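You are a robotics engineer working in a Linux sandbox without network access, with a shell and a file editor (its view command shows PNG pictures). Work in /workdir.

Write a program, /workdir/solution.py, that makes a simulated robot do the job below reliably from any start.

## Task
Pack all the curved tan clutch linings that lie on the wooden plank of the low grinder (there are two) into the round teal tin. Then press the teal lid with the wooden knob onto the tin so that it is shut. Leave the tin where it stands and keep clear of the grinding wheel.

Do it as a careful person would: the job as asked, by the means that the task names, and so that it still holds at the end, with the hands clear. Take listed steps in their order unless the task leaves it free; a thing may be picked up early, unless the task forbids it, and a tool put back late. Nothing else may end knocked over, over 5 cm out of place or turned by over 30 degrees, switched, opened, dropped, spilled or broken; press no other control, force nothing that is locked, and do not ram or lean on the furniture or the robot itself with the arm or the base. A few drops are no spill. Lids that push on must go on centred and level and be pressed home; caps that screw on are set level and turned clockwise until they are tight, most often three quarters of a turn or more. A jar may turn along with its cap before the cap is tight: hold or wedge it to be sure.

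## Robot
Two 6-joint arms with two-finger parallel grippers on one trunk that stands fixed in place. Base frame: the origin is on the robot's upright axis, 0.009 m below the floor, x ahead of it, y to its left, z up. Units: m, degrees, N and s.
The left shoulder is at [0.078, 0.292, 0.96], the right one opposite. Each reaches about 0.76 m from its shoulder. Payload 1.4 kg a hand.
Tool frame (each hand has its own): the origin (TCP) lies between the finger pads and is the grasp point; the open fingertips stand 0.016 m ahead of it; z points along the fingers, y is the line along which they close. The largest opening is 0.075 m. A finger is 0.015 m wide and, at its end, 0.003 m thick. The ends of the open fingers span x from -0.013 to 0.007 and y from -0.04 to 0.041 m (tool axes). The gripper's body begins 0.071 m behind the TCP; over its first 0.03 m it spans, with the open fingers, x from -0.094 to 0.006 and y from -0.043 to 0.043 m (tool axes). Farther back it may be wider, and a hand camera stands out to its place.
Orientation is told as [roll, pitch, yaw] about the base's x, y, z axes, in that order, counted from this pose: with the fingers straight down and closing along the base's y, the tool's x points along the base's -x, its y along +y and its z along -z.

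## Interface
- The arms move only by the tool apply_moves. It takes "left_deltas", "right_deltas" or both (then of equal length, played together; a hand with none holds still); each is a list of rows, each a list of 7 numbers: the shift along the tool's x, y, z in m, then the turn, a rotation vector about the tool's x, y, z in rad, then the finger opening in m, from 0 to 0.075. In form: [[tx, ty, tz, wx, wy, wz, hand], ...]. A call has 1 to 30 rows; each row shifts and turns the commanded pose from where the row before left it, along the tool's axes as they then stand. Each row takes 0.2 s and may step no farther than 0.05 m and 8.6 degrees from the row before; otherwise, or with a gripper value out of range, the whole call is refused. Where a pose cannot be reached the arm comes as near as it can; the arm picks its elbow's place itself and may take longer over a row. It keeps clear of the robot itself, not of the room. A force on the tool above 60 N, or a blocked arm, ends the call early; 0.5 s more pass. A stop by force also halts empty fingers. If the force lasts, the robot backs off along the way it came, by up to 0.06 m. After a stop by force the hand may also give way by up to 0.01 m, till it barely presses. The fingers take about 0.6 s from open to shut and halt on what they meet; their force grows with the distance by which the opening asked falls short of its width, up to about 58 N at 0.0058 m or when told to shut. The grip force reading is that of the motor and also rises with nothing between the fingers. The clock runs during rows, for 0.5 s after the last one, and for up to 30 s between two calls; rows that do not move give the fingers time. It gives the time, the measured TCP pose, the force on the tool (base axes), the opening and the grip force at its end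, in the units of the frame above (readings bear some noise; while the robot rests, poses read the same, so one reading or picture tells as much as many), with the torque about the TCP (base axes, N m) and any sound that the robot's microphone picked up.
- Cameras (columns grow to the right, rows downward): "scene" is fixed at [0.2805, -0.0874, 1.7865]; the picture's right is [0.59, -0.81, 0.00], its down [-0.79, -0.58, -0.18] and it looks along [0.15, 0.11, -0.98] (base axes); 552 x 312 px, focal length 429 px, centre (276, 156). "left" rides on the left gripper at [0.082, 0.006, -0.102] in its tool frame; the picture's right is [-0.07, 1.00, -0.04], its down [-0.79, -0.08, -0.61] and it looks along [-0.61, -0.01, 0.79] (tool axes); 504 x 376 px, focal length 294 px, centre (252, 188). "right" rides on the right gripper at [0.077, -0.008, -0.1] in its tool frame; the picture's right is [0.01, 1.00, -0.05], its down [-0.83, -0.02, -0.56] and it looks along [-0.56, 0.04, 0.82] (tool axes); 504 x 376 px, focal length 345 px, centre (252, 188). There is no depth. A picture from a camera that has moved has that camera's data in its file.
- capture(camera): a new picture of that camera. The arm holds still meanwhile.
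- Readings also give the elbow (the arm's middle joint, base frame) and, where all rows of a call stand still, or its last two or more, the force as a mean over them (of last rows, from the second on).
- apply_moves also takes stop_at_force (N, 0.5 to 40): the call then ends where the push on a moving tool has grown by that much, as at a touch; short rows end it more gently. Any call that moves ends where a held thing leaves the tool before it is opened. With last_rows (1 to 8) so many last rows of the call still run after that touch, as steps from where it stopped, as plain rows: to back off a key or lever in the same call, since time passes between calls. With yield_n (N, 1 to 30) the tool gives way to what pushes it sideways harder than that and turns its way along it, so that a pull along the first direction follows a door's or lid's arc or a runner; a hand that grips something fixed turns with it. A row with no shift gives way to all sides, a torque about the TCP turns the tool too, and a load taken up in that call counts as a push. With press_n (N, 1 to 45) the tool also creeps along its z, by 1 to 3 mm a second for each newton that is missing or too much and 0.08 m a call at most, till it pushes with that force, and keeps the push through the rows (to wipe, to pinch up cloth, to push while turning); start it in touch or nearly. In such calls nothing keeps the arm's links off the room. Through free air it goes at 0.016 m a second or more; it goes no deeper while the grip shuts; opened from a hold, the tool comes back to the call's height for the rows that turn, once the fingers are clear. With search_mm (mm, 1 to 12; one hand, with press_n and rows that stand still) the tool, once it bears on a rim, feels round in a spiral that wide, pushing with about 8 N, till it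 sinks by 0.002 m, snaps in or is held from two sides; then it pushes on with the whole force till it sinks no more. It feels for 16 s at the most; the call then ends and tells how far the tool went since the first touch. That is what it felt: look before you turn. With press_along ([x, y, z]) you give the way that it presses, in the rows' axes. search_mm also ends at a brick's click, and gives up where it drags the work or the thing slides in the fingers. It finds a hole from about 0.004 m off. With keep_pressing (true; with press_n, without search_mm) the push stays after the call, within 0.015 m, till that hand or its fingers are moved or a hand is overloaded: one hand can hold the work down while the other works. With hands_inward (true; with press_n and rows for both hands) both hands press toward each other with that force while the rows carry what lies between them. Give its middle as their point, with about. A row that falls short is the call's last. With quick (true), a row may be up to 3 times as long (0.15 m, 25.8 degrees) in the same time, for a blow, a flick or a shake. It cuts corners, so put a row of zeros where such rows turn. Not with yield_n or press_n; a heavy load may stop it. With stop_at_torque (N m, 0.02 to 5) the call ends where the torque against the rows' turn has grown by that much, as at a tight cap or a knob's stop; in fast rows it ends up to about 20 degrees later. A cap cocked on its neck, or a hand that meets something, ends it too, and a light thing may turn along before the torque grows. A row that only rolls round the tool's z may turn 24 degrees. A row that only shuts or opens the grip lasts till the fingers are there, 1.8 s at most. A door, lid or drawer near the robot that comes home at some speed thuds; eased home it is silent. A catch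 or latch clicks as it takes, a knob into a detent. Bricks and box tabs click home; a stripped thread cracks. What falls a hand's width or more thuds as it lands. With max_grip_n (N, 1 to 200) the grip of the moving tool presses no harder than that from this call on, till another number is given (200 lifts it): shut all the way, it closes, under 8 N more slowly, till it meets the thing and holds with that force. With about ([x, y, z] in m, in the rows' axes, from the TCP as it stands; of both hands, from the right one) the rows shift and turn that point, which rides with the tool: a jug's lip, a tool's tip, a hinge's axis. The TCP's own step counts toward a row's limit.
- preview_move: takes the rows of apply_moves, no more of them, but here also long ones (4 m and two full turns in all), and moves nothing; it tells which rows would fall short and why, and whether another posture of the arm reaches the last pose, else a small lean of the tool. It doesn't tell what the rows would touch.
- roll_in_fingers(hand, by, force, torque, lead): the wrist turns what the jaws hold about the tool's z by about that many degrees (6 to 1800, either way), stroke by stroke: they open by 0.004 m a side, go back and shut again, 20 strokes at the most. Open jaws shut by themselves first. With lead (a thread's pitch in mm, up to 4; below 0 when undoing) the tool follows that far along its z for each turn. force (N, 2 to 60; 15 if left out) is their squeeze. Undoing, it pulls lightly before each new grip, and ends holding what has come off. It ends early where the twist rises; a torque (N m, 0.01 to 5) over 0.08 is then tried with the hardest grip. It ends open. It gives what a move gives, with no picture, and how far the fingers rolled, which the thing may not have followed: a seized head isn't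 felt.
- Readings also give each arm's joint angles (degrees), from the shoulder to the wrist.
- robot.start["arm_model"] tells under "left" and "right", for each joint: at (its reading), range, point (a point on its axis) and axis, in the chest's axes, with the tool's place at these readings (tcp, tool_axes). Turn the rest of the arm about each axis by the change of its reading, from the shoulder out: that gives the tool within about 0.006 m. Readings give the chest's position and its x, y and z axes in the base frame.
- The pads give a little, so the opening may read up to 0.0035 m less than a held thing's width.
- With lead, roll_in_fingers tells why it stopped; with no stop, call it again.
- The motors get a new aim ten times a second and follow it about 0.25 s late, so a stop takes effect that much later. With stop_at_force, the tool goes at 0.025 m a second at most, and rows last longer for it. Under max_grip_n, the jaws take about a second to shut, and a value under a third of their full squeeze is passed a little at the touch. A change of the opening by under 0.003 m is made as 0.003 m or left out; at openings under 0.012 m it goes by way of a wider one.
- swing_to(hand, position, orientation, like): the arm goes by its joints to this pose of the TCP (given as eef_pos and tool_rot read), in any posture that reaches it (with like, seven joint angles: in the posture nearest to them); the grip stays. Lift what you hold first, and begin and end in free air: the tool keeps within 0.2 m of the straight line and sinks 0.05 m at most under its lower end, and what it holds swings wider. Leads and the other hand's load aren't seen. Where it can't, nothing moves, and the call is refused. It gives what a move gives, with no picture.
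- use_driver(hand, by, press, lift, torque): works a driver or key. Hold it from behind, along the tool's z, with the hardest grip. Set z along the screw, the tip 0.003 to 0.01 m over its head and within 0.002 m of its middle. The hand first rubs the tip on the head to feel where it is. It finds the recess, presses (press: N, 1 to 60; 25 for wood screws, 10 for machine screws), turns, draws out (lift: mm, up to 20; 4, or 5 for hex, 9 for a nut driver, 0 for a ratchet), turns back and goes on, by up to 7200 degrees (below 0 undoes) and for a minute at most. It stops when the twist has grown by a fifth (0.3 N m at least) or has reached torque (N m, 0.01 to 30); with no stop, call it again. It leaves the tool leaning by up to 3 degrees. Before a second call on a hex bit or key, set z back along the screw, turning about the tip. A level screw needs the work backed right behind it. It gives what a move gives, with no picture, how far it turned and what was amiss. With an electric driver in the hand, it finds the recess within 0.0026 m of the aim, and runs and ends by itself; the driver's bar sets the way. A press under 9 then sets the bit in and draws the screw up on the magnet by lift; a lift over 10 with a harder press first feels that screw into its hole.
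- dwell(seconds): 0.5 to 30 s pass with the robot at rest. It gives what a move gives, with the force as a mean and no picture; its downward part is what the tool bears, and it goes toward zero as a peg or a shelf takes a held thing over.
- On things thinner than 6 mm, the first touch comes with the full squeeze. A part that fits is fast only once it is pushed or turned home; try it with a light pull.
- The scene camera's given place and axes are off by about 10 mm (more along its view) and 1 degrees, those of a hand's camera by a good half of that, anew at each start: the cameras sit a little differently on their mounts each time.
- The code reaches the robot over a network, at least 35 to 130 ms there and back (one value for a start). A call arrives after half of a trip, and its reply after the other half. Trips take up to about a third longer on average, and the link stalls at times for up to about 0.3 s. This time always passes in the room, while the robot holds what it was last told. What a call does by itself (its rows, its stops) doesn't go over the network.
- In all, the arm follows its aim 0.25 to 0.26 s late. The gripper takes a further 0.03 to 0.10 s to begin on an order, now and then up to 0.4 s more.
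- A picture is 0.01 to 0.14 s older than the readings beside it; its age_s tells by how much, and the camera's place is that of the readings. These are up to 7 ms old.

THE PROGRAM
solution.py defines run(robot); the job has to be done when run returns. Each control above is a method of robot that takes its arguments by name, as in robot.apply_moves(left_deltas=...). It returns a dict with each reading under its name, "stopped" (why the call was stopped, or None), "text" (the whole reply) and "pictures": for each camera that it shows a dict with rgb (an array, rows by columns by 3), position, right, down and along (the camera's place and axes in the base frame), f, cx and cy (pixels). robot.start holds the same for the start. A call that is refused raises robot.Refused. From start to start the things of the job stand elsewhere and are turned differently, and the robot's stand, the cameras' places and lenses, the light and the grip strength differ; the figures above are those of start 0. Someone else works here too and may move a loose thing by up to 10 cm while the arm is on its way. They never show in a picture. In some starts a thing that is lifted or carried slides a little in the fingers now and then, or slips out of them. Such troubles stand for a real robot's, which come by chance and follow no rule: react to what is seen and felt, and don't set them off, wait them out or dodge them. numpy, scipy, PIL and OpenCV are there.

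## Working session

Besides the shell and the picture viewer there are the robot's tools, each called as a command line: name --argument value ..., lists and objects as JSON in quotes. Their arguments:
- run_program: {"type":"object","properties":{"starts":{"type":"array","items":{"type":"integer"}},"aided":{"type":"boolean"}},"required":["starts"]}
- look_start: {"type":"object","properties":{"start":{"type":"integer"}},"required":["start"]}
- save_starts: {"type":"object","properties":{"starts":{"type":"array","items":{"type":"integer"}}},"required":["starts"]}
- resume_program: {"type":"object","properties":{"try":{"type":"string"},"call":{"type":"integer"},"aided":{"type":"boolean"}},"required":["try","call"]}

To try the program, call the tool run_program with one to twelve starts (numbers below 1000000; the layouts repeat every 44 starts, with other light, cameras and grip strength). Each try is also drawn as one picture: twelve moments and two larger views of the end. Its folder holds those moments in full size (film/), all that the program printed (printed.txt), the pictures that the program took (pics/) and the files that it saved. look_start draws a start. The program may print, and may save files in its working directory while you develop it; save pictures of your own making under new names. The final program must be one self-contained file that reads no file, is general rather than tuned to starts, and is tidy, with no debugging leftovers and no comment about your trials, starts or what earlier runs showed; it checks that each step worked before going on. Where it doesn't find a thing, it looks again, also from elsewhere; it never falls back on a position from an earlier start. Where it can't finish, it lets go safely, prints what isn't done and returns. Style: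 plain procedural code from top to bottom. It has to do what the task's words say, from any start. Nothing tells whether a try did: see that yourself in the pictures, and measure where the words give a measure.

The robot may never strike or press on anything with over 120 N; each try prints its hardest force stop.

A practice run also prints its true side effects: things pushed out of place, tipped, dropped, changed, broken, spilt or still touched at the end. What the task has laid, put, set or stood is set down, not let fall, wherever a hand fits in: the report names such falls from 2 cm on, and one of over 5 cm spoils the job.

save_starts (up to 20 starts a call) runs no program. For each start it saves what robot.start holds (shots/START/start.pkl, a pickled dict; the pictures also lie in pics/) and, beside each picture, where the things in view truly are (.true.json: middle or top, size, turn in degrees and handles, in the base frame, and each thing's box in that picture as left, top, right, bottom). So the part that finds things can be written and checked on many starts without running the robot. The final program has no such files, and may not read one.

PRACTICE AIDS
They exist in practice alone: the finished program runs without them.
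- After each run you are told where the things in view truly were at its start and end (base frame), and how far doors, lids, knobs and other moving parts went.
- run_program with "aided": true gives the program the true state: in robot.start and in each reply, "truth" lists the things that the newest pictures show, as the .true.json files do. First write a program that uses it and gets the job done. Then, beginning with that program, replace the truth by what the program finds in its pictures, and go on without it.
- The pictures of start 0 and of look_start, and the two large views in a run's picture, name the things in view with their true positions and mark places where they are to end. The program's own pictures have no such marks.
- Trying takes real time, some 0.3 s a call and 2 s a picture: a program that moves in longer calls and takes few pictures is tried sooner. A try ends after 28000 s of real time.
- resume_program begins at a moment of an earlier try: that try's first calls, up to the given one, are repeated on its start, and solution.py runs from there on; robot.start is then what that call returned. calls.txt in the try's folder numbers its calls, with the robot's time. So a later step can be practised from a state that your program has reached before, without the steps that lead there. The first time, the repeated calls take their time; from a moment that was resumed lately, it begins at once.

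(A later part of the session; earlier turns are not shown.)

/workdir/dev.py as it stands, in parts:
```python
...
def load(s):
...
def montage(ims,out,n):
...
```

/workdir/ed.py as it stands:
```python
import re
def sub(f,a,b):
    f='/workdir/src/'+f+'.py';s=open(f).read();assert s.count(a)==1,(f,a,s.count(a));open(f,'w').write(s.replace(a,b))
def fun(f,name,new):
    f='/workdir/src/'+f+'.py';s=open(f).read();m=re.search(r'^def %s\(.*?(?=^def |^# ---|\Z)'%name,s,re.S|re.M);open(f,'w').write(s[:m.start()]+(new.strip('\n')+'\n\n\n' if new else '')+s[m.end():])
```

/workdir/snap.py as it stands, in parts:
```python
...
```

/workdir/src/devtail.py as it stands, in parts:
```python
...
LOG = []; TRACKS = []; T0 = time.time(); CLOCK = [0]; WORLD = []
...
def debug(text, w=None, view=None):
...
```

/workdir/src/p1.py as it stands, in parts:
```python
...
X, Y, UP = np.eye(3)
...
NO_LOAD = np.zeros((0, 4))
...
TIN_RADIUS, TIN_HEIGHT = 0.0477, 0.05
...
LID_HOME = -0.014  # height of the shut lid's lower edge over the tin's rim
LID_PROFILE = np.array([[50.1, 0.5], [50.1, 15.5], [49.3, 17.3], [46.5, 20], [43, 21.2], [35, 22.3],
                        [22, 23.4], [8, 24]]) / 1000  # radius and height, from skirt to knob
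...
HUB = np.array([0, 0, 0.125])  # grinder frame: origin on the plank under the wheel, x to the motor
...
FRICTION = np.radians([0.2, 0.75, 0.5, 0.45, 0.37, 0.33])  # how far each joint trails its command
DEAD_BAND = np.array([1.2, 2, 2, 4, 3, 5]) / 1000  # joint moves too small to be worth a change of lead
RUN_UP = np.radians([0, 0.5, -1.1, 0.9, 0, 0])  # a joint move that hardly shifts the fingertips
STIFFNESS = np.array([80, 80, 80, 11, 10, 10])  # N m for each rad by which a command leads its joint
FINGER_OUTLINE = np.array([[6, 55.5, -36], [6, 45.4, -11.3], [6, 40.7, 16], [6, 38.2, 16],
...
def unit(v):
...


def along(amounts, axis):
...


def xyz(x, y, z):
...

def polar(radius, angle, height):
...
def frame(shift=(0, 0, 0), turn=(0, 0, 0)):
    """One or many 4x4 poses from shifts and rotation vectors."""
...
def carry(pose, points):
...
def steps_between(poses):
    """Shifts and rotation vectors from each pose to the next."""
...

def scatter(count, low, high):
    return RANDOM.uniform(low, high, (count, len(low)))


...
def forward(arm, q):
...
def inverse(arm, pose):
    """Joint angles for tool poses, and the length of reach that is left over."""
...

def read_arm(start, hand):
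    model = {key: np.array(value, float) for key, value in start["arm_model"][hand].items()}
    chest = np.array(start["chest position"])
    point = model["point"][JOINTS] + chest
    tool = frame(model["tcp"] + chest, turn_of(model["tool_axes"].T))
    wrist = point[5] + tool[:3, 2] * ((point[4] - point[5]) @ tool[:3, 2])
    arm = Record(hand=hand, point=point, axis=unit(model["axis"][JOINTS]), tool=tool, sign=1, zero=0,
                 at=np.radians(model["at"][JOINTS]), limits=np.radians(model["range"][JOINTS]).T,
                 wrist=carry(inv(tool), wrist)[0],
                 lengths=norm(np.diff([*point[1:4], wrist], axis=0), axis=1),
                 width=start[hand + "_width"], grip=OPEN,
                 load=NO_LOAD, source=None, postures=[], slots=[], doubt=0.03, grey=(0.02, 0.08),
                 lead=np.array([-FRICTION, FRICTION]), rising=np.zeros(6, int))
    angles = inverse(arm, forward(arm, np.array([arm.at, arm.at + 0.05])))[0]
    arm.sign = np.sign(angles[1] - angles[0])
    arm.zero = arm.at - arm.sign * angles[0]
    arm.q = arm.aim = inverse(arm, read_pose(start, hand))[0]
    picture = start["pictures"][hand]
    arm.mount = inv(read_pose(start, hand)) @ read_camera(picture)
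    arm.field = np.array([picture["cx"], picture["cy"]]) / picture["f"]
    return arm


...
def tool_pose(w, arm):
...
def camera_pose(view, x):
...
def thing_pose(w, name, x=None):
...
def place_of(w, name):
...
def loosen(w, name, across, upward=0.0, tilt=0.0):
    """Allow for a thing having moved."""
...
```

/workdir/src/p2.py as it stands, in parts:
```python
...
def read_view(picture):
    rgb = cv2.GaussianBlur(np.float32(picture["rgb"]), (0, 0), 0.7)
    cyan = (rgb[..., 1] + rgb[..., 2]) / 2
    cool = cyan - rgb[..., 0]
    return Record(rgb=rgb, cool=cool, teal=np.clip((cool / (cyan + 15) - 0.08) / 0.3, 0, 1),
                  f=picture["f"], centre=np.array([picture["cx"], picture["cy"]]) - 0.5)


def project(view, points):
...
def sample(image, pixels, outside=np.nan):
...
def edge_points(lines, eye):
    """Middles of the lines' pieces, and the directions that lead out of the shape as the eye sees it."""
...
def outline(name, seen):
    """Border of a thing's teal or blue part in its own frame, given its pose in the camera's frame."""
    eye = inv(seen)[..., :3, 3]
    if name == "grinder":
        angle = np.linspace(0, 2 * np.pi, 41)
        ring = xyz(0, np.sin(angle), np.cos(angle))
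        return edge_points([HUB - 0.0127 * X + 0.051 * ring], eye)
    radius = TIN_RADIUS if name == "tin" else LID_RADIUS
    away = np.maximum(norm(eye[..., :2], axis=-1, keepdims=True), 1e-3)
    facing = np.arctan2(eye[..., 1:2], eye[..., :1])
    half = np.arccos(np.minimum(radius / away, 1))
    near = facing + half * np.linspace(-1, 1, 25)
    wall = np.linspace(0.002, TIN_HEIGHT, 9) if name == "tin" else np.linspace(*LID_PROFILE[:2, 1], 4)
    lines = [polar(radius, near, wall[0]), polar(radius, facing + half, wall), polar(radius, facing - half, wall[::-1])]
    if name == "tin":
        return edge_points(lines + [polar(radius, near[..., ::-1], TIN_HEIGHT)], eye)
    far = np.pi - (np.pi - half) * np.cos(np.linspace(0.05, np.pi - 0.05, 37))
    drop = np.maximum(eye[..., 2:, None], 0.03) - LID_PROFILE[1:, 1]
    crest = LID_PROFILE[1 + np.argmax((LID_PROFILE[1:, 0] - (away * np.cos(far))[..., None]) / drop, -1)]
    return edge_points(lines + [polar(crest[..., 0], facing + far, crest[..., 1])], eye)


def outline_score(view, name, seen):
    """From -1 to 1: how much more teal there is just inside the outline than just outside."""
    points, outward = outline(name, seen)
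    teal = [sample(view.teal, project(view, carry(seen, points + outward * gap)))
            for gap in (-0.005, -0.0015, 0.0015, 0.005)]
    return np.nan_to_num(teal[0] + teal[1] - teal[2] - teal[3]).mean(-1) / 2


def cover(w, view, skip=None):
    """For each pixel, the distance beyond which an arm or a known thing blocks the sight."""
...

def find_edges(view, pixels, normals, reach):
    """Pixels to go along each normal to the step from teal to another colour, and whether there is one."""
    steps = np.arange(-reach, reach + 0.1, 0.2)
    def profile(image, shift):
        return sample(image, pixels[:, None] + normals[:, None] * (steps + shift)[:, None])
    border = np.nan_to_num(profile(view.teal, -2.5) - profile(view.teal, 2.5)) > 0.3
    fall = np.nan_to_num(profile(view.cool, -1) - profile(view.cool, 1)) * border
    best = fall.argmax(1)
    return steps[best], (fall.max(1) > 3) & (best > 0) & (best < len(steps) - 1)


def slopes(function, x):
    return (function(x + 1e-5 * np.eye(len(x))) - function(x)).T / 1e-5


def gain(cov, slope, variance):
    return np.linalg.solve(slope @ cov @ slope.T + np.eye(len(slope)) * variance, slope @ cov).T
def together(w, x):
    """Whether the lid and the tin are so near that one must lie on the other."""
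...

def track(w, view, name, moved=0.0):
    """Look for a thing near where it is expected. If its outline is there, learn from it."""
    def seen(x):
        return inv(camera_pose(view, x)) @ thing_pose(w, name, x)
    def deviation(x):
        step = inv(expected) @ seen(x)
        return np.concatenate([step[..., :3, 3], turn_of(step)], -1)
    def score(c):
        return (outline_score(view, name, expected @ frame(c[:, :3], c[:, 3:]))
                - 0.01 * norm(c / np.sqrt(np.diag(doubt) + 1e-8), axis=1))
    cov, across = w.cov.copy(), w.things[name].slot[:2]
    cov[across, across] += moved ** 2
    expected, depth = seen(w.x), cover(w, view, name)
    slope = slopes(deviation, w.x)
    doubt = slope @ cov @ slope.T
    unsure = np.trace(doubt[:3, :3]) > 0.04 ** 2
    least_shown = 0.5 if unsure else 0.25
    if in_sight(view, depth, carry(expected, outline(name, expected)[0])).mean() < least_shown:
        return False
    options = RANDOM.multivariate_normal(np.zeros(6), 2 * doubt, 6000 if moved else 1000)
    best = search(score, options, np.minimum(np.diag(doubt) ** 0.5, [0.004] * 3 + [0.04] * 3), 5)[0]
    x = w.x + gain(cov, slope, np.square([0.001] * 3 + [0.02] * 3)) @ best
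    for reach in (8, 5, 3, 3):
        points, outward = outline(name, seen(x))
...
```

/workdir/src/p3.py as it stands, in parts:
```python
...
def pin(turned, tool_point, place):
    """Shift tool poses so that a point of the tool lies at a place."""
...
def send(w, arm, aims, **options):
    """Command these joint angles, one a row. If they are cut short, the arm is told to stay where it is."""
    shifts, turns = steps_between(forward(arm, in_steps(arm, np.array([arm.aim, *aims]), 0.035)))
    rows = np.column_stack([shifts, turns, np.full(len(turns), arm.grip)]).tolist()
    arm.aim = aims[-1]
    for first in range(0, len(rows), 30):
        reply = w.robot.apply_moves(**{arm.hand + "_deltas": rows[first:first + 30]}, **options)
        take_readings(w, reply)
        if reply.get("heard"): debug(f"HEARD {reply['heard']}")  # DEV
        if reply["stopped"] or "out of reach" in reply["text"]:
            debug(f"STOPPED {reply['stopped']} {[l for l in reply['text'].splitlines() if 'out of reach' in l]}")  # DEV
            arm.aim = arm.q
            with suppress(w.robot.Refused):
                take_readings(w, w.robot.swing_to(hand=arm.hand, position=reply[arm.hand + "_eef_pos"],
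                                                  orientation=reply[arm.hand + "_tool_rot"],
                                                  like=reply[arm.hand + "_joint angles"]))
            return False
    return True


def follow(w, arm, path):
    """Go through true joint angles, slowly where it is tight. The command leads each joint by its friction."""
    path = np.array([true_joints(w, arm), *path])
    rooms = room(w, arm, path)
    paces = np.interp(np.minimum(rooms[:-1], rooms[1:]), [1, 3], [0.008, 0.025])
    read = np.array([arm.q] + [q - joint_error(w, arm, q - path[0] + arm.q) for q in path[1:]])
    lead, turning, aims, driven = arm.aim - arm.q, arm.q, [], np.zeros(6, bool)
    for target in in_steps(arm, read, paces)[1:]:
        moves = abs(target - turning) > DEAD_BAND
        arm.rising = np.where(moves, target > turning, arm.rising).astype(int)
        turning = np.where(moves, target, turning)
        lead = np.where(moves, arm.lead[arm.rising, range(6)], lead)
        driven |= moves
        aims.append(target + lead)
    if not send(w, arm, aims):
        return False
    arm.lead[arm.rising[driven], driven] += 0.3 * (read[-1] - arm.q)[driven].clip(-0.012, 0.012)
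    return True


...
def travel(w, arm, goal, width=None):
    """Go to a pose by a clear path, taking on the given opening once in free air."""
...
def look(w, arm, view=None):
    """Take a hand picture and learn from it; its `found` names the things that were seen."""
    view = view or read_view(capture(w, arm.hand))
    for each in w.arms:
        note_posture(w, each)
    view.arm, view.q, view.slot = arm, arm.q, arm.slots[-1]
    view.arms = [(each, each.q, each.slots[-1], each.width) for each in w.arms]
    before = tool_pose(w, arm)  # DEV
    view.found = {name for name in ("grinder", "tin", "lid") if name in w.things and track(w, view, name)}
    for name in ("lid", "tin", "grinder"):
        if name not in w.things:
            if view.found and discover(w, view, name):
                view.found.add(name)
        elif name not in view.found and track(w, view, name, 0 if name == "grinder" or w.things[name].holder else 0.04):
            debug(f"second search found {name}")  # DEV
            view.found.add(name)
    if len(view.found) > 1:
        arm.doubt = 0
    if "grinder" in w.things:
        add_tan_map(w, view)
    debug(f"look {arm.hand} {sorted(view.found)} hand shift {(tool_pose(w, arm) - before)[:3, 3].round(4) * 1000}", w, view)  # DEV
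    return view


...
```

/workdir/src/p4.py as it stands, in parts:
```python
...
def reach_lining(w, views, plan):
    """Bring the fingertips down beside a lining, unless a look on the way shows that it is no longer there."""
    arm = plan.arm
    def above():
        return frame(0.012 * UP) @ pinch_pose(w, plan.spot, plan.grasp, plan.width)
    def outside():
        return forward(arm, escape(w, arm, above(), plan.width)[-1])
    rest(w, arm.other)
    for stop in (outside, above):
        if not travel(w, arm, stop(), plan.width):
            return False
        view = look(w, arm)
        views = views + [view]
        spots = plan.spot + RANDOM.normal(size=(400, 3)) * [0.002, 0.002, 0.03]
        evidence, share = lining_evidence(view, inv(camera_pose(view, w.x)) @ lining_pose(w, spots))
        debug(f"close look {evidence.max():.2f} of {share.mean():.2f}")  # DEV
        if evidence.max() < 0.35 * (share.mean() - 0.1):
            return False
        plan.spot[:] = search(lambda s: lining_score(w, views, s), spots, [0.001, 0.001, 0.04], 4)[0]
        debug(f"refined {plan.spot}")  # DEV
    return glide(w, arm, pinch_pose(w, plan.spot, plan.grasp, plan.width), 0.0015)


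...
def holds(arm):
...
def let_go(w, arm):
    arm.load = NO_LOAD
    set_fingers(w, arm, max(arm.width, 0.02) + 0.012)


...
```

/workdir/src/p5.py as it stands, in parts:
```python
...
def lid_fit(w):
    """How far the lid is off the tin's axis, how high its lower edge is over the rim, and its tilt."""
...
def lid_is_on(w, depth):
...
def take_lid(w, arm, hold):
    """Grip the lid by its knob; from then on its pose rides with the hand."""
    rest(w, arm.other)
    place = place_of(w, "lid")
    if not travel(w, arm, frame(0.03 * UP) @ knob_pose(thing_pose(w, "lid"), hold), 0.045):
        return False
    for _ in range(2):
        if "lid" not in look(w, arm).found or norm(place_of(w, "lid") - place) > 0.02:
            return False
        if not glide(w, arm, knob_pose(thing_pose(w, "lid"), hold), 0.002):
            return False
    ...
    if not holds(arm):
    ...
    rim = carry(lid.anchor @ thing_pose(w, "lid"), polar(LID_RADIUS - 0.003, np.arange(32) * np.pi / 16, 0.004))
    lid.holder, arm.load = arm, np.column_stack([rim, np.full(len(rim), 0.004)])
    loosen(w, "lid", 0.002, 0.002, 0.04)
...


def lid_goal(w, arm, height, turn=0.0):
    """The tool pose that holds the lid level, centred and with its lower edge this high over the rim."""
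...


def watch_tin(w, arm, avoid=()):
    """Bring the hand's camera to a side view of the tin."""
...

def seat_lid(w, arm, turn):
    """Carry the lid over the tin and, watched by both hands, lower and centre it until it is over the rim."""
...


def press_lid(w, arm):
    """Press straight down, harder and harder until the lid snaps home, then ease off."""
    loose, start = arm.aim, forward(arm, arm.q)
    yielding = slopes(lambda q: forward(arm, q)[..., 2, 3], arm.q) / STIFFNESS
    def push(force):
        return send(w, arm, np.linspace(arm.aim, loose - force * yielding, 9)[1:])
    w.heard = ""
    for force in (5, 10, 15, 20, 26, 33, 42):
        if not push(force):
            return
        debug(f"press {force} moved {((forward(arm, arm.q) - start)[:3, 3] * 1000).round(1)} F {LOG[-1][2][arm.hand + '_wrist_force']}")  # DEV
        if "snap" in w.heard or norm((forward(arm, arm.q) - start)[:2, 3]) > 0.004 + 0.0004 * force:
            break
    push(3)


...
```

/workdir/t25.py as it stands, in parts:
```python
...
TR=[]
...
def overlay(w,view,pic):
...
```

```bash
cd /workdir; for s in 7 9 40 3 21; do grep -A9 -m1 "knob width" runs/017_start$s/dbg.txt | grep -v "look\|route" | cut -c1-70; done; grep -A14 "] lay" runs/017_start{40,3}/dbg.txt -h | grep -v "route" | cut -c1-130
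```

```text
[61 t=130] knob width 0.0205
[61 t=130]   glide [ 0.  0. 20.] 0.0
[62 t=131]   glide [ 7.  -2.1 10.3] 1.3
[66 t=140]   fit [ 1.1  0.  17.3] tilt [-0.7 -0.2]
[66 t=140]   fit [ 1.1  0.  17.3] tilt [-0.7 -0.2]
[66 t=140]   glide [ -0.7   0.2 -13.9] 0.7
[78 t=201] knob width 0.0202
[78 t=201]   glide [ 0.  0. 20.] 0.0
[79 t=202]   glide [ 1.7 -0.8  4.1] 0.8
[83 t=212]   fit [ 0.5  3.6 14.4] tilt [ 0.1 -0.1]
[83 t=212]   fit [ 0.5  3.6 14.4] tilt [ 0.1 -0.1]
[83 t=212]   glide [ -0.5  -3.6 -11.3] 0.1
[64 t=138] knob width 0.0204
[64 t=138]   glide [ 0.  0. 20.] 0.0
[65 t=139]   glide [ 6.5 -3.3  6.6] 1.5
[69 t=148]   fit [-0.7  6.8 18.3] tilt [-0.3 -1.7]
[69 t=148]   fit [-0.7  6.8 18.3] tilt [-0.3 -1.7]
[69 t=148]   glide [  0.9  -5.6 -14.5] 1.7
[64 t=140] knob width 0.0205
[64 t=140]   glide [ 0.  0. 20.] 0.0
[65 t=141]   glide [ 7.6 -3.3 10. ] 1.3
[69 t=149]   fit [-4.2 -0.4 17.6] tilt [ 0.1 -0.3]
[69 t=149]   fit [-4.2 -0.4 17.6] tilt [ 0.1 -0.3]
[69 t=149]   glide [  4.1   0.6 -14.5] 0.3
[91 t=205] knob width 0.0198
[91 t=205]   glide [ 0.  0. 20.] 0.0
[92 t=206]   glide [ 4.5 -2.7  6.6] 1.2
[96 t=214]   fit [-0.3 -1.4 19.3] tilt [-0.8  0.2]
[96 t=214]   fit [-0.3 -1.4 19.3] tilt [-0.8  0.2]
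[96 t=214]   glide [  0.9   1.2 -15.8] 0.8
[24 t=47] lay [ 0.6892  0.5128 -0.0222  0.004   0.0036  0.0128] 0.63
[26 t=53] look right ['lid', 'tin'] hand shift [ 1.9 -5.  -2.5] tin:0.42/49/0.23 lid:0.69/31/0.39
[26 t=53]   glide [-1.4  4.9  3. ] 0.8
[27 t=54]   glide [-3.7 -2.5 -1.2] 0.6
[28 t=55]   glide [-0.5  0.3 -0. ] 0.3
[28 t=55]   glide [ -0.5   0.3 -57. ] 0.3
[29 t=57]   glide [ 0.5 -1.2 -1.5] 0.1
[30 t=57] peek
[30 t=57] look right ['tin'] hand shift [ 0.3 -1.4 -0.9] tin:0.71/63/0.37
[31 t=59]   glide [ 0.  -0.7 55.2] 0.2
[32 t=61]   glide [-0.3 -1.3  1.3] 0.3
[35 t=69] look right ['lid'] hand shift [-3.1  0.5 -2.5] lid:0.96/28/0.17
[35 t=69] FILL 0.22
--
[49 t=103] lay [-0.4793  0.8438  0.0573  0.0066  0.0008  0.0322] -0.50
[52 t=112] look left ['grinder'] hand shift [-1.7 -1.3 -1.4] grinder:1.00/17/0.12
[52 t=112]   glide [-0.3  2.6 -0.5] 0.5
[52 t=112]   glide [ -0.3   2.6 -51.5] 0.5
[53 t=114]   glide [ 0.2 -1.9  0.2] 0.2
[54 t=114] peek
[54 t=114] look left ['lid', 'tin'] hand shift [-0.9  0.4  0.8] tin:0.78/50/0.31 lid:0.72/25/0.51
[55 t=116]   glide [-0.1 -1.5 51. ] 0.2
[56 t=118]   glide [ 0.8 -2.3  1.1] 0.3
[58 t=125] look left ['tin'] hand shift [ 0.9  4.2 -0.6] tin:0.58/64/0.21
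[58 t=125] FILL 0.34
[58 t=125]   fit [110.3  40.3 -50.1] tilt [0. 0.]
[58 t=125] hold left [-0.5499  0.5434  0.0002  0.0064 -0.0006] 0.80
--
[28 t=56] lay [ 0.113   0.6284  0.0045  0.0041 -0.0011  0.0162] 0.47
[30 t=62] look right ['grinder', 'lid', 'tin'] hand shift [ 0.3 -1.2  1.6] grinder:1.00/22/0.19 tin:0.86/42/0.20 lid:0.79/21/0.66
[30 t=62]   glide [-0.9  0.5 -0.6] 0.8
[30 t=62]   glide [ -0.9   0.5 -57.6] 0.8
[31 t=65]   glide [ 1.7  0.1 -0.1] 0.4
[32 t=65] peek
[32 t=65] look right ['tin'] hand shift [ 0.9 -1.5  0.6] tin:0.80/64/0.27
[33 t=67]   glide [ 1.1 -0.1 56. ] 0.3
[34 t=69]   glide [1.5 3.3 2.7] 0.6
[37 t=78] look right ['lid'] hand shift [ 0.   0.5 -1. ] lid:1.00/29/0.22
[37 t=78] FILL 0.23
[39 t=82] look right ['grinder', 'lid', 'tin'] hand shift [-0.8  0.7 -0.2] grinder:0.45/40/0.31 tin:0.69/64/0.18 lid:0.94/36/0.17
--
[49 t=102] lay [-0.2283  0.8566  0.032   0.0086  0.      0.03  ] -0.36
[51 t=109] look right ['grinder', 'lid', 'tin'] hand shift [-1.3  0.  -0.9] grinder:0.97/33/0.17 tin:0.88/37/0.42 lid:0.88/30/0.40
[51 t=109]   glide [ 0.6 -0.3  1. ] 1.0
[51 t=109]   glide [  0.6  -0.3 -50. ] 1.0
[52 t=111]   glide [ 1.6 -0.1  1. ] 0.2
[53 t=111] peek
[53 t=111] look right ['grinder', 'tin'] hand shift [ 1.  -1.6 -0.3] grinder:1.00/17/0.20 tin:0.85/62/0.36
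[54 t=113]   glide [ 1.2  0.2 51.7] 0.2
[55 t=115]   glide [-0.8  0.5 -0.1] 0.4
[57 t=123] look right ['lid', 'tin'] hand shift [ 1.4 -2.9 -2. ] tin:0.42/64/0.25 lid:0.96/50/0.20
[57 t=123] FILL 0.43
[57 t=123]   fit [110.9  38.2 -49.9] tilt [0. 0.]
[57 t=123] hold left [-0.574   0.7636 -0.0001  0.006  -0.0001] 0.54
```

```bash
cd /workdir; (OMP_NUM_THREADS=1 python3 snap.py runs/017_start21 runs/017_start40 runs/017_start9 > o0.txt 2>&1 &); cat > e_.py <<'E'
from ed import *
fun('p3','glide','''
def glide(w, arm, goal, within=0.002):
    """Go straight to a near pose and correct what is left over. Tells whether the hand got there."""
    for _ in range(4):
        here = tool_pose(w, arm)
        (shift,), (turn,) = steps_between(np.array([here, goal]))
        debug(f"  glide {(goal - here)[:3, 3].round(4) * 1000} {np.degrees(norm(turn)):.1f}")  # DEV
        if max(norm(shift), 0.1 * norm(turn)) < within:
            break
        shares = np.linspace(0, 1, 2 + int(norm(shift) / 0.008))[1:]
        poses = here @ frame(along(shares, shift), along(shares, turn))
        if not follow(w, arm, inverse(arm, poses)[0]) or norm((goal - tool_pose(w, arm))[:3, 3]) > 0.014:
            debug(f"BLOCKED {(goal - tool_pose(w, arm))[:3, 3].round(4) * 1000}")  # DEV
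            return False
    return True
''')
sub('p1',"RUN_UP = np.radians([0, 0.5, -1.1, 0.9, 0, 0])  # a joint move that hardly shifts the fingertips\n","")
sub('p1',"load=NO_LOAD, ","load=NO_LOAD, lift=0, ")
sub('p1',"LID_PROFILE =","LID_WEIGHT = 0.9  # N\nLID_PROFILE =")
sub('p1',"def read_arm(",'''def lead_for(arm, force):
    """By how much the joints' commands must lead for the hand to exert this upward force."""
    return force * slopes(lambda q: forward(arm, q)[..., 2, 3], arm.q) / STIFFNESS


def read_arm(''')
fun('p2','slopes','')
sub('p1',"def scatter(",'''def slopes(function, x):
    return (function(x + 1e-5 * np.eye(len(x))) - function(x)).T / 1e-5


def scatter(''')
sub('p3','''    lead, turning, aims, driven = arm.aim - arm.q, arm.q, [], np.zeros(6, bool)
''','''    leads = arm.lead + lead_for(arm, arm.lift)
    lead, turning, aims, driven = np.clip(arm.aim - arm.q, *leads), arm.q, [], np.zeros(6, bool)
''')
sub('p3',"np.where(moves, arm.lead[arm.rising, range(6)], lead)","np.where(moves, leads[arm.rising, range(6)], lead)")
sub('p3',"    return True\n\n\ndef glide","    arm.lead = arm.lead.clip(along([-2.2, 0.3], FRICTION), along([-0.3, 2.2], FRICTION))\n    return True\n\n\ndef glide")
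sub('p4',"    arm.load = NO_LOAD\n","    arm.load, arm.lift = NO_LOAD, 0\n")
sub('p4',"plan.width), 0.0015)","plan.width))")
sub('p5',"    lid.holder, arm.load = arm, np.column_stack([rim, np.full(len(rim), 0.004)])","    lid.holder, arm.lift, arm.load = arm, LID_WEIGHT, np.column_stack([rim, np.full(len(rim), 0.004)])")
sub('p5',"hold), 0.002):","hold)):")
fun('p5','lid_goal','''
def lid_goal(w, arm, height, short, dip, turn=0.0):
    """The tool pose that holds the lid this high over the rim, this short of the tin's axis, its near edge dipped."""
    lid, tin = thing_pose(w, "lid"), place_of(w, "tin")
    out = unit((tin - arm.point[0]) * [1, 1, 0])
    tilted = frame(turn=dip * np.cross(out, UP)) @ frame(turn=turn * UP) @ frame(turn=np.cross(lid[:3, 2], UP))
    return pin(tilted, lid[:3, 3], tin + (TIN_HEIGHT + height) * UP - short * out) @ tool_pose(w, arm)
''')
fun('p5','seat_lid','''
def see_lid_and_tin(w, arm):
    """Look with both hands until the free one has seen the tin and the held lid."""
    eyes = []
    for _ in range(4):
        if not holds(arm):
            break
        loosen(w, "lid", 0.003, 0.003, 0.05)
        loosen(w, "tin", 0.003)
        look(w, arm)
        view = look(w, arm.other)
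        if {"lid", "tin"} <= view.found:
            return True
        eyes.append(camera_pose(view, w.x)[:3, 3])
        watch_tin(w, arm.other, eyes)
    return False


def seat_lid(w, arm, turn):
    """Carry the lid to the tin, hook its near edge over the rim, and lay it level until it sits."""
    glide(w, arm, frame(0.02 * UP) @ tool_pose(w, arm), 0.012)
    if not (holds(arm) and travel(w, arm, frame(0.01 * UP) @ lid_goal(w, arm, *LID_STROKE[0], turn))):
        return False
    watch_tin(w, arm.other)
    for _ in range(8):
        if not see_lid_and_tin(w, arm):
            break
        lid_fit(w)  # DEV
        stroke = np.array([lid_goal(w, arm, *stage) for stage in LID_STROKE])
        if norm((stroke[0] - tool_pose(w, arm))[:3, 3]) > 0.005:
            glide(w, arm, stroke[0])
            continue
        debug("STROKE")  # DEV
        follow(w, arm, inverse(arm, stroke[1:])[0])
        if see_lid_and_tin(w, arm) and lid_is_on(w, -0.005):
            return True
        glide(w, arm, frame(0.025 * UP) @ tool_pose(w, arm), 0.012)
    return False
''')
sub('p1',"LID_PROFILE =","""LID_STROKE = [(0.013, 0.006, 0.1), (0.004, 0.006, 0.1), (-0.001, 0.006, 0.1), (-0.003, 0.002, 0.1), (-0.005, -0.003, 0.09),
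              (-0.008, -0.002, 0.04), (-0.011, -0.001, 0)]  # height, distance short of the tin's axis, and tilt
LID_PROFILE =""")
fun('p5','press_lid','''
def press_lid(w, arm):
    """Press straight down, harder and harder until the lid snaps home, then ease off."""
    loose, start = arm.aim, forward(arm, arm.q)
    def push(force):
        return send(w, arm, np.linspace(arm.aim, loose - lead_for(arm, force), 9)[1:])
    w.heard = ""
    for force in (5, 10, 15, 20, 26, 33, 42):
        if not push(force):
            return
        debug(f"press {force} moved {((forward(arm, arm.q) - start)[:3, 3] * 1000).round(1)} F {LOG[-1][2][arm.hand + '_wrist_force']}")  # DEV
        if "snap" in w.heard or norm((forward(arm, arm.q) - start)[:2, 3]) > 0.005 + 0.0004 * force:
            break
    push(2)
''')
# rim
sub('p2','''    """Border of a thing's teal or blue part in its own frame, given its pose in the camera's frame."""
    eye = inv(seen)[..., :3, 3]
    if name == "grinder":
        angle = np.linspace(0, 2 * np.pi, 41)
        ring = xyz(0, np.sin(angle), np.cos(angle))
        return edge_points([HUB - 0.0127 * X + 0.051 * ring], eye)
''','''    """Border of a thing's teal or blue part, or the tin's rim, given its pose in the camera's frame."""
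    eye, angle = inv(seen)[..., :3, 3], np.linspace(0, 2 * np.pi, 41)
    if name == "grinder":
        return edge_points([HUB + xyz(-0.0127, 0.051 * np.sin(angle), 0.051 * np.cos(angle))], eye)
    if name == "rim":
        return edge_points([polar(TIN_RADIUS - 0.0004, angle, TIN_HEIGHT)], eye)
''')
sub('p2','''    """From -1 to 1: how much more teal there is just inside the outline than just outside."""
    points, outward = outline(name, seen)
    teal = [sample(view.teal, project(view, carry(seen, points + outward * gap)))
            for gap in (-0.005, -0.0015, 0.0015, 0.005)]
    return np.nan_to_num(teal[0] + teal[1] - teal[2] - teal[3]).mean(-1) / 2
''','''    """Up to 1: how much more teal there is just inside the outline than outside, or how sharp the rim is."""
    points, outward = outline(name, seen)
    def probe(image, gap):
        return sample(image, project(view, carry(seen, points + outward * gap)))
    if name == "rim":
        return np.nan_to_num(np.tanh(probe(view.sharp, 0) / 20)).mean(-1)
    return np.nan_to_num(sum(probe(view.teal, -gap) - probe(view.teal, gap) for gap in (0.0015, 0.005))).mean(-1) / 2
''')
sub('p2','''    return Record(rgb=rgb, cool=cool, teal''','''    sharp = cv2.GaussianBlur(norm(np.dstack(np.gradient(rgb, axis=(0, 1))), axis=-1), (0, 0), 1.2)
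    return Record(rgb=rgb, cool=cool, sharp=sharp, teal''')
fun('p2','find_edges','''
def find_edges(view, name, pixels, normals, reach):
    """Pixels to go along each normal to the outline's edge, and whether there is one."""
    steps = np.arange(-reach, reach + 0.1, 0.2)
    def profile(image, shift):
        return sample(image, pixels[:, None] + normals[:, None] * (steps + shift)[:, None])
    border = np.nan_to_num(profile(view.teal, -2.5) - profile(view.teal, 2.5)) > 0.3
    fall = (profile(view.cool, -1) - profile(view.cool, 1)) * border
    edge = np.nan_to_num(profile(view.sharp, 0) if name == "rim" else fall)
    best = edge.argmax(1)
    return steps[best], (edge.max(1) > 3) & (best > 0) & (best < len(steps) - 1)
''')
sub('p2','''def track(w, view, name, moved=0.0):
    """Look for a thing near where it is expected. If its outline is there, learn from it."""
''','''def track(w, view, name, moved=0.0):
    """Look for an outline near where it is expected. If it is there, learn from it."""
    thing = "tin" if name == "rim" else name
''')
sub('p2',"@ thing_pose(w, name, x)\n    def dev","@ thing_pose(w, thing, x)\n    def dev")
sub('p2',"w.cov.copy(), w.things[name].slot[:2]","w.cov.copy(), w.things[thing].slot[:2]")
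sub('p2',"cover(w, view, name)\n    slope","cover(w, view, thing)\n    slope")
sub('p2',"unsure = np.trace(doubt[:3, :3]) > 0.04 ** 2","unsure = np.trace(doubt[:3, :3]) > 0.04 ** 2 or name == \"rim\"")
sub('p2',"find_edges(view, pixels, normals, reach)\n","find_edges(view, name, pixels, normals, reach)\n")
sub('p3','''    if len(view.found) > 1:
''','''    if not arm.doubt and "tin" in w.things and not together(w, w.x) and track(w, view, "rim"):
        view.found.add("tin")
    if len(view.found) > 1:
''')
E
python3 e_.py; sleep 200; cat o0.txt
```

```text
Not done: could not find the lid, tin. 2 of 2 linings are packed and the tin is not shut.
runs/017_start21 131
Both linings are in the tin and its lid is pressed home.
runs/017_start40 25
Both linings are in the tin and its lid is pressed home.
runs/017_start9 29
```

```bash
cd /workdir; cat > t29.py <<'E'
from t25 import *
ims=[];out=[]
for f in sys.argv[1:]:
  S=pickle.load(open(f,'rb'))
  for c,(w,h,pic) in S.items():
    w=pickle.loads(w)
    if len(w.things)<3 or w.things['lid'].holder or c>90: continue
    a=w.arms[h=='right'];b=tool_pose(w,a)
    v=look(w,a,read_view(pic));R=[r for r in TR if r['name']=='rim']
    if not R: TR.clear();continue
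    r=R[0];d=norm(r['expected'][:3,3]);tin=[t['share'] for t in TR if t['name']=='tin'][:1];TR[:]=R
    im,t=overlay(w,v,pic);print(f[6:-4],c,'d%.2f'%d,t,'mean miss mm %.2f'%(np.median(r['misses'])*d/v.f*1000),np.round(tin,2),((tool_pose(w,a)-b)[:3,3]*1000).round(1))
    out.append((r['share'],im))
out.sort(key=lambda o:o[0]);montage([o[1] for o in out[:12]],'view/a.jpg',4)
E
sleep 45; cat o0.txt; OMP_NUM_THREADS=1 python3 t29.py snaps/017* snaps/016_start22.pkl
```

```text
Not done: could not find the lid, tin. 2 of 2 linings are packed and the tin is not shut.
runs/017_start21 131
Both linings are in the tin and its lid is pressed home.
runs/017_start40 25
Both linings are in the tin and its lid is pressed home.
runs/017_start9 29
017_start21 14 d0.42  rim:0.86/40/0.61 mean miss mm -0.27 [0.32] [-1.3  0.7 -1.6]
017_start21 20 d0.41  rim:0.92/36/0.41 mean miss mm -0.50 [0.29] [-1.3  0.   2.7]
017_start21 22 d0.21  rim:0.60/24/0.80 mean miss mm 0.17 [0.67] [-1.8 -1.6  2. ]
017_start21 24 d0.20  rim:0.48/25/0.91 mean miss mm 0.41 [0.7] [-1.2 -0.9  0.4]
017_start21 30 d0.18  rim:0.54/34/0.70 mean miss mm -0.26 [0.47] [-0.  -0.  -1.7]
017_start21 39 d0.36  rim:0.93/29/0.37 mean miss mm -0.01 [0.78] [-1.5  1.   1. ]
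017_start21 41 d0.43  rim:0.93/40/0.60 mean miss mm -0.28 [0.71] [-0.5 -0.8  2.5]
017_start21 45 d0.36  rim:0.94/31/0.40 mean miss mm -0.23 [0.73] [0.4 0.3 1.5]
017_start21 51 d0.39  rim:0.75/22/0.40 mean miss mm -0.00 [0.52] [-0.6  0.3  0.5]
017_start21 53 d0.42  rim:0.90/40/0.41 mean miss mm 0.01 [0.72] [-0.1 -0.3  0.3]
017_start21 55 d0.18  rim:0.72/30/0.24 mean miss mm 0.01 [0.9] [ 1.3 -0.6  2.9]
017_start21 66 d0.15  rim:0.79/33/0.42 mean miss mm -0.14 [] [-1.  0. -0.]
017_start21 79 d0.29  rim:0.80/35/0.25 mean miss mm -0.08 [] [ 2.7 -1.3  2.6]
017_start40 9 d0.51  rim:0.76/40/0.61 mean miss mm 0.13 [0.61] [-4.  -4.6  5.9]
017_start40 14 d0.39  rim:0.93/40/0.40 mean miss mm -0.00 [0.75] [ 1.4 -3.  -1.7]
017_start40 17 d0.23  rim:0.88/21/0.31 mean miss mm 0.15 [0.81] [-3.1  0.8  3.1]
017_start40 19 d0.22  rim:1.00/23/0.38 mean miss mm 0.00 [0.63] [ 0.1 -2.5  1.4]
017_start40 26 d0.18  rim:0.89/36/0.39 mean miss mm -0.11 [0.45] [ 2.  -5.  -2.5]
017_start40 35 d0.27  rim:0.92/38/0.45 mean miss mm 0.18 [] [-4.2  1.3 -3.1]
017_start40 37 d0.36  rim:0.86/32/0.39 mean miss mm 0.11 [0.54] [-1.1  0.6  0.1]
017_start40 39 d0.37  rim:0.90/40/0.39 mean miss mm -0.01 [0.75] [ 0.1 -0.3 -0.3]
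017_start40 52 d0.16  rim:0.77/30/0.23 mean miss mm 0.02 [] [-3.1  0.1 -1.4]
017_start40 58 d0.27  rim:0.79/35/0.41 mean miss mm 0.14 [0.58] [ 0.8  3.9 -0.4]
017_start9 9 d0.50  rim:0.89/40/0.59 mean miss mm -0.64 [0.8] [-0.8  1.2 -0.7]
017_start9 15 d0.38  rim:0.93/40/0.40 mean miss mm -0.01 [0.81] [-3.2  0.8  0.4]
017_start9 18 d0.24  rim:0.63/27/0.30 mean miss mm 0.00 [0.75] [1.5 1.7 4.3]
017_start9 20 d0.22  rim:0.66/25/0.60 mean miss mm 0.15 [0.79] [ 0.5 -0.8  0.6]
017_start9 26 d0.18  rim:0.75/40/0.44 mean miss mm -0.05 [0.59] [ 0.7 -4.4 -0. ]
017_start9 33 d0.33  rim:1.00/40/0.21 mean miss mm -0.01 [0.45] [-0.8 -0.4  0.4]
017_start9 36 d0.36  rim:0.96/40/0.40 mean miss mm -0.01 [0.75] [-0.3 -0.9 -1.4]
017_start9 38 d0.38  rim:0.97/40/0.39 mean miss mm -0.25 [0.81] [ 0.6 -0.5  0.4]
017_start9 40 d0.21  rim:0.89/40/0.40 mean miss mm 0.13 [0.84] [ 0.3 -0.3  0.7]
017_start9 50 d0.39  rim:1.00/34/0.21 mean miss mm -0.01 [0.72] [-1.1  2.8 -1.1]
017_start9 52 d0.40  rim:1.00/40/0.41 mean miss mm -0.51 [0.8] [0.3 0.3 1. ]
017_start9 64 d0.17  rim:0.82/40/0.60 mean miss mm -0.21 [0.52] [-3.9  0.   0.9]
017_start9 72 d0.25  rim:0.71/35/0.38 mean miss mm 0.15 [0.41] [-0.4  3.1  2. ]
016_start22 9 d0.50  rim:0.96/40/0.20 mean miss mm -0.35 [0.73] [-0.9 -0.4 -0.9]
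016_start22 14 d0.40  rim:0.93/40/0.40 mean miss mm -0.38 [0.8] [-2.8  1.2  1.4]
016_start22 17 d0.22  rim:0.56/24/0.83 mean miss mm 0.46 [0.62] [-7.  -0.2  8. ]
016_start22 19 d0.21  rim:0.35/26/0.83 mean miss mm 0.17 [0.57] [-1.7 -2.4  2.5]
016_start22 21 d0.20  rim:0.70/20/0.58 mean miss mm 0.19 [0.61] [-2.7 -1.1  2.4]
016_start22 23 d0.20  rim:0.80/22/0.36 mean miss mm 0.10 [0.83] [-2.1 -0.7  1.7]
016_start22 25 d0.18  rim:0.84/34/0.57 mean miss mm -0.01 [0.63] [-2.4 -1.8 -0.9]
016_start22 29 d0.15  rim:0.62/24/0.41 mean miss mm -0.12 [0.7] [-0.1 -0.6 -1.8]
016_start22 32 d0.18  rim:0.67/36/0.61 mean miss mm -0.06 [0.67] [-0.6 -0.6 -1. ]
016_start22 34 d0.36  rim:0.91/40/0.41 mean miss mm -0.25 [0.77] [ 0.   2.8 -0.9]
016_start22 36 d0.41  rim:0.94/40/0.40 mean miss mm -0.53 [0.84] [ 0.8 -0.8 -0.4]
016_start22 50 d0.38  rim:0.91/34/0.60 mean miss mm -0.25 [0.76] [ 0.2 -0.2  0.1]
016_start22 52 d0.35  rim:0.95/30/0.40 mean miss mm -0.22 [0.8] [ 1.2 -2.   1. ]
016_start22 64 d0.20  rim:0.89/32/0.41 mean miss mm -0.14 [0.52] [-3.4  4.1 -1.9]
016_start22 74 d0.20  rim:1.00/33/0.55 mean miss mm -0.28 [0.56] [ 1.  -1.3 -0.3]
```

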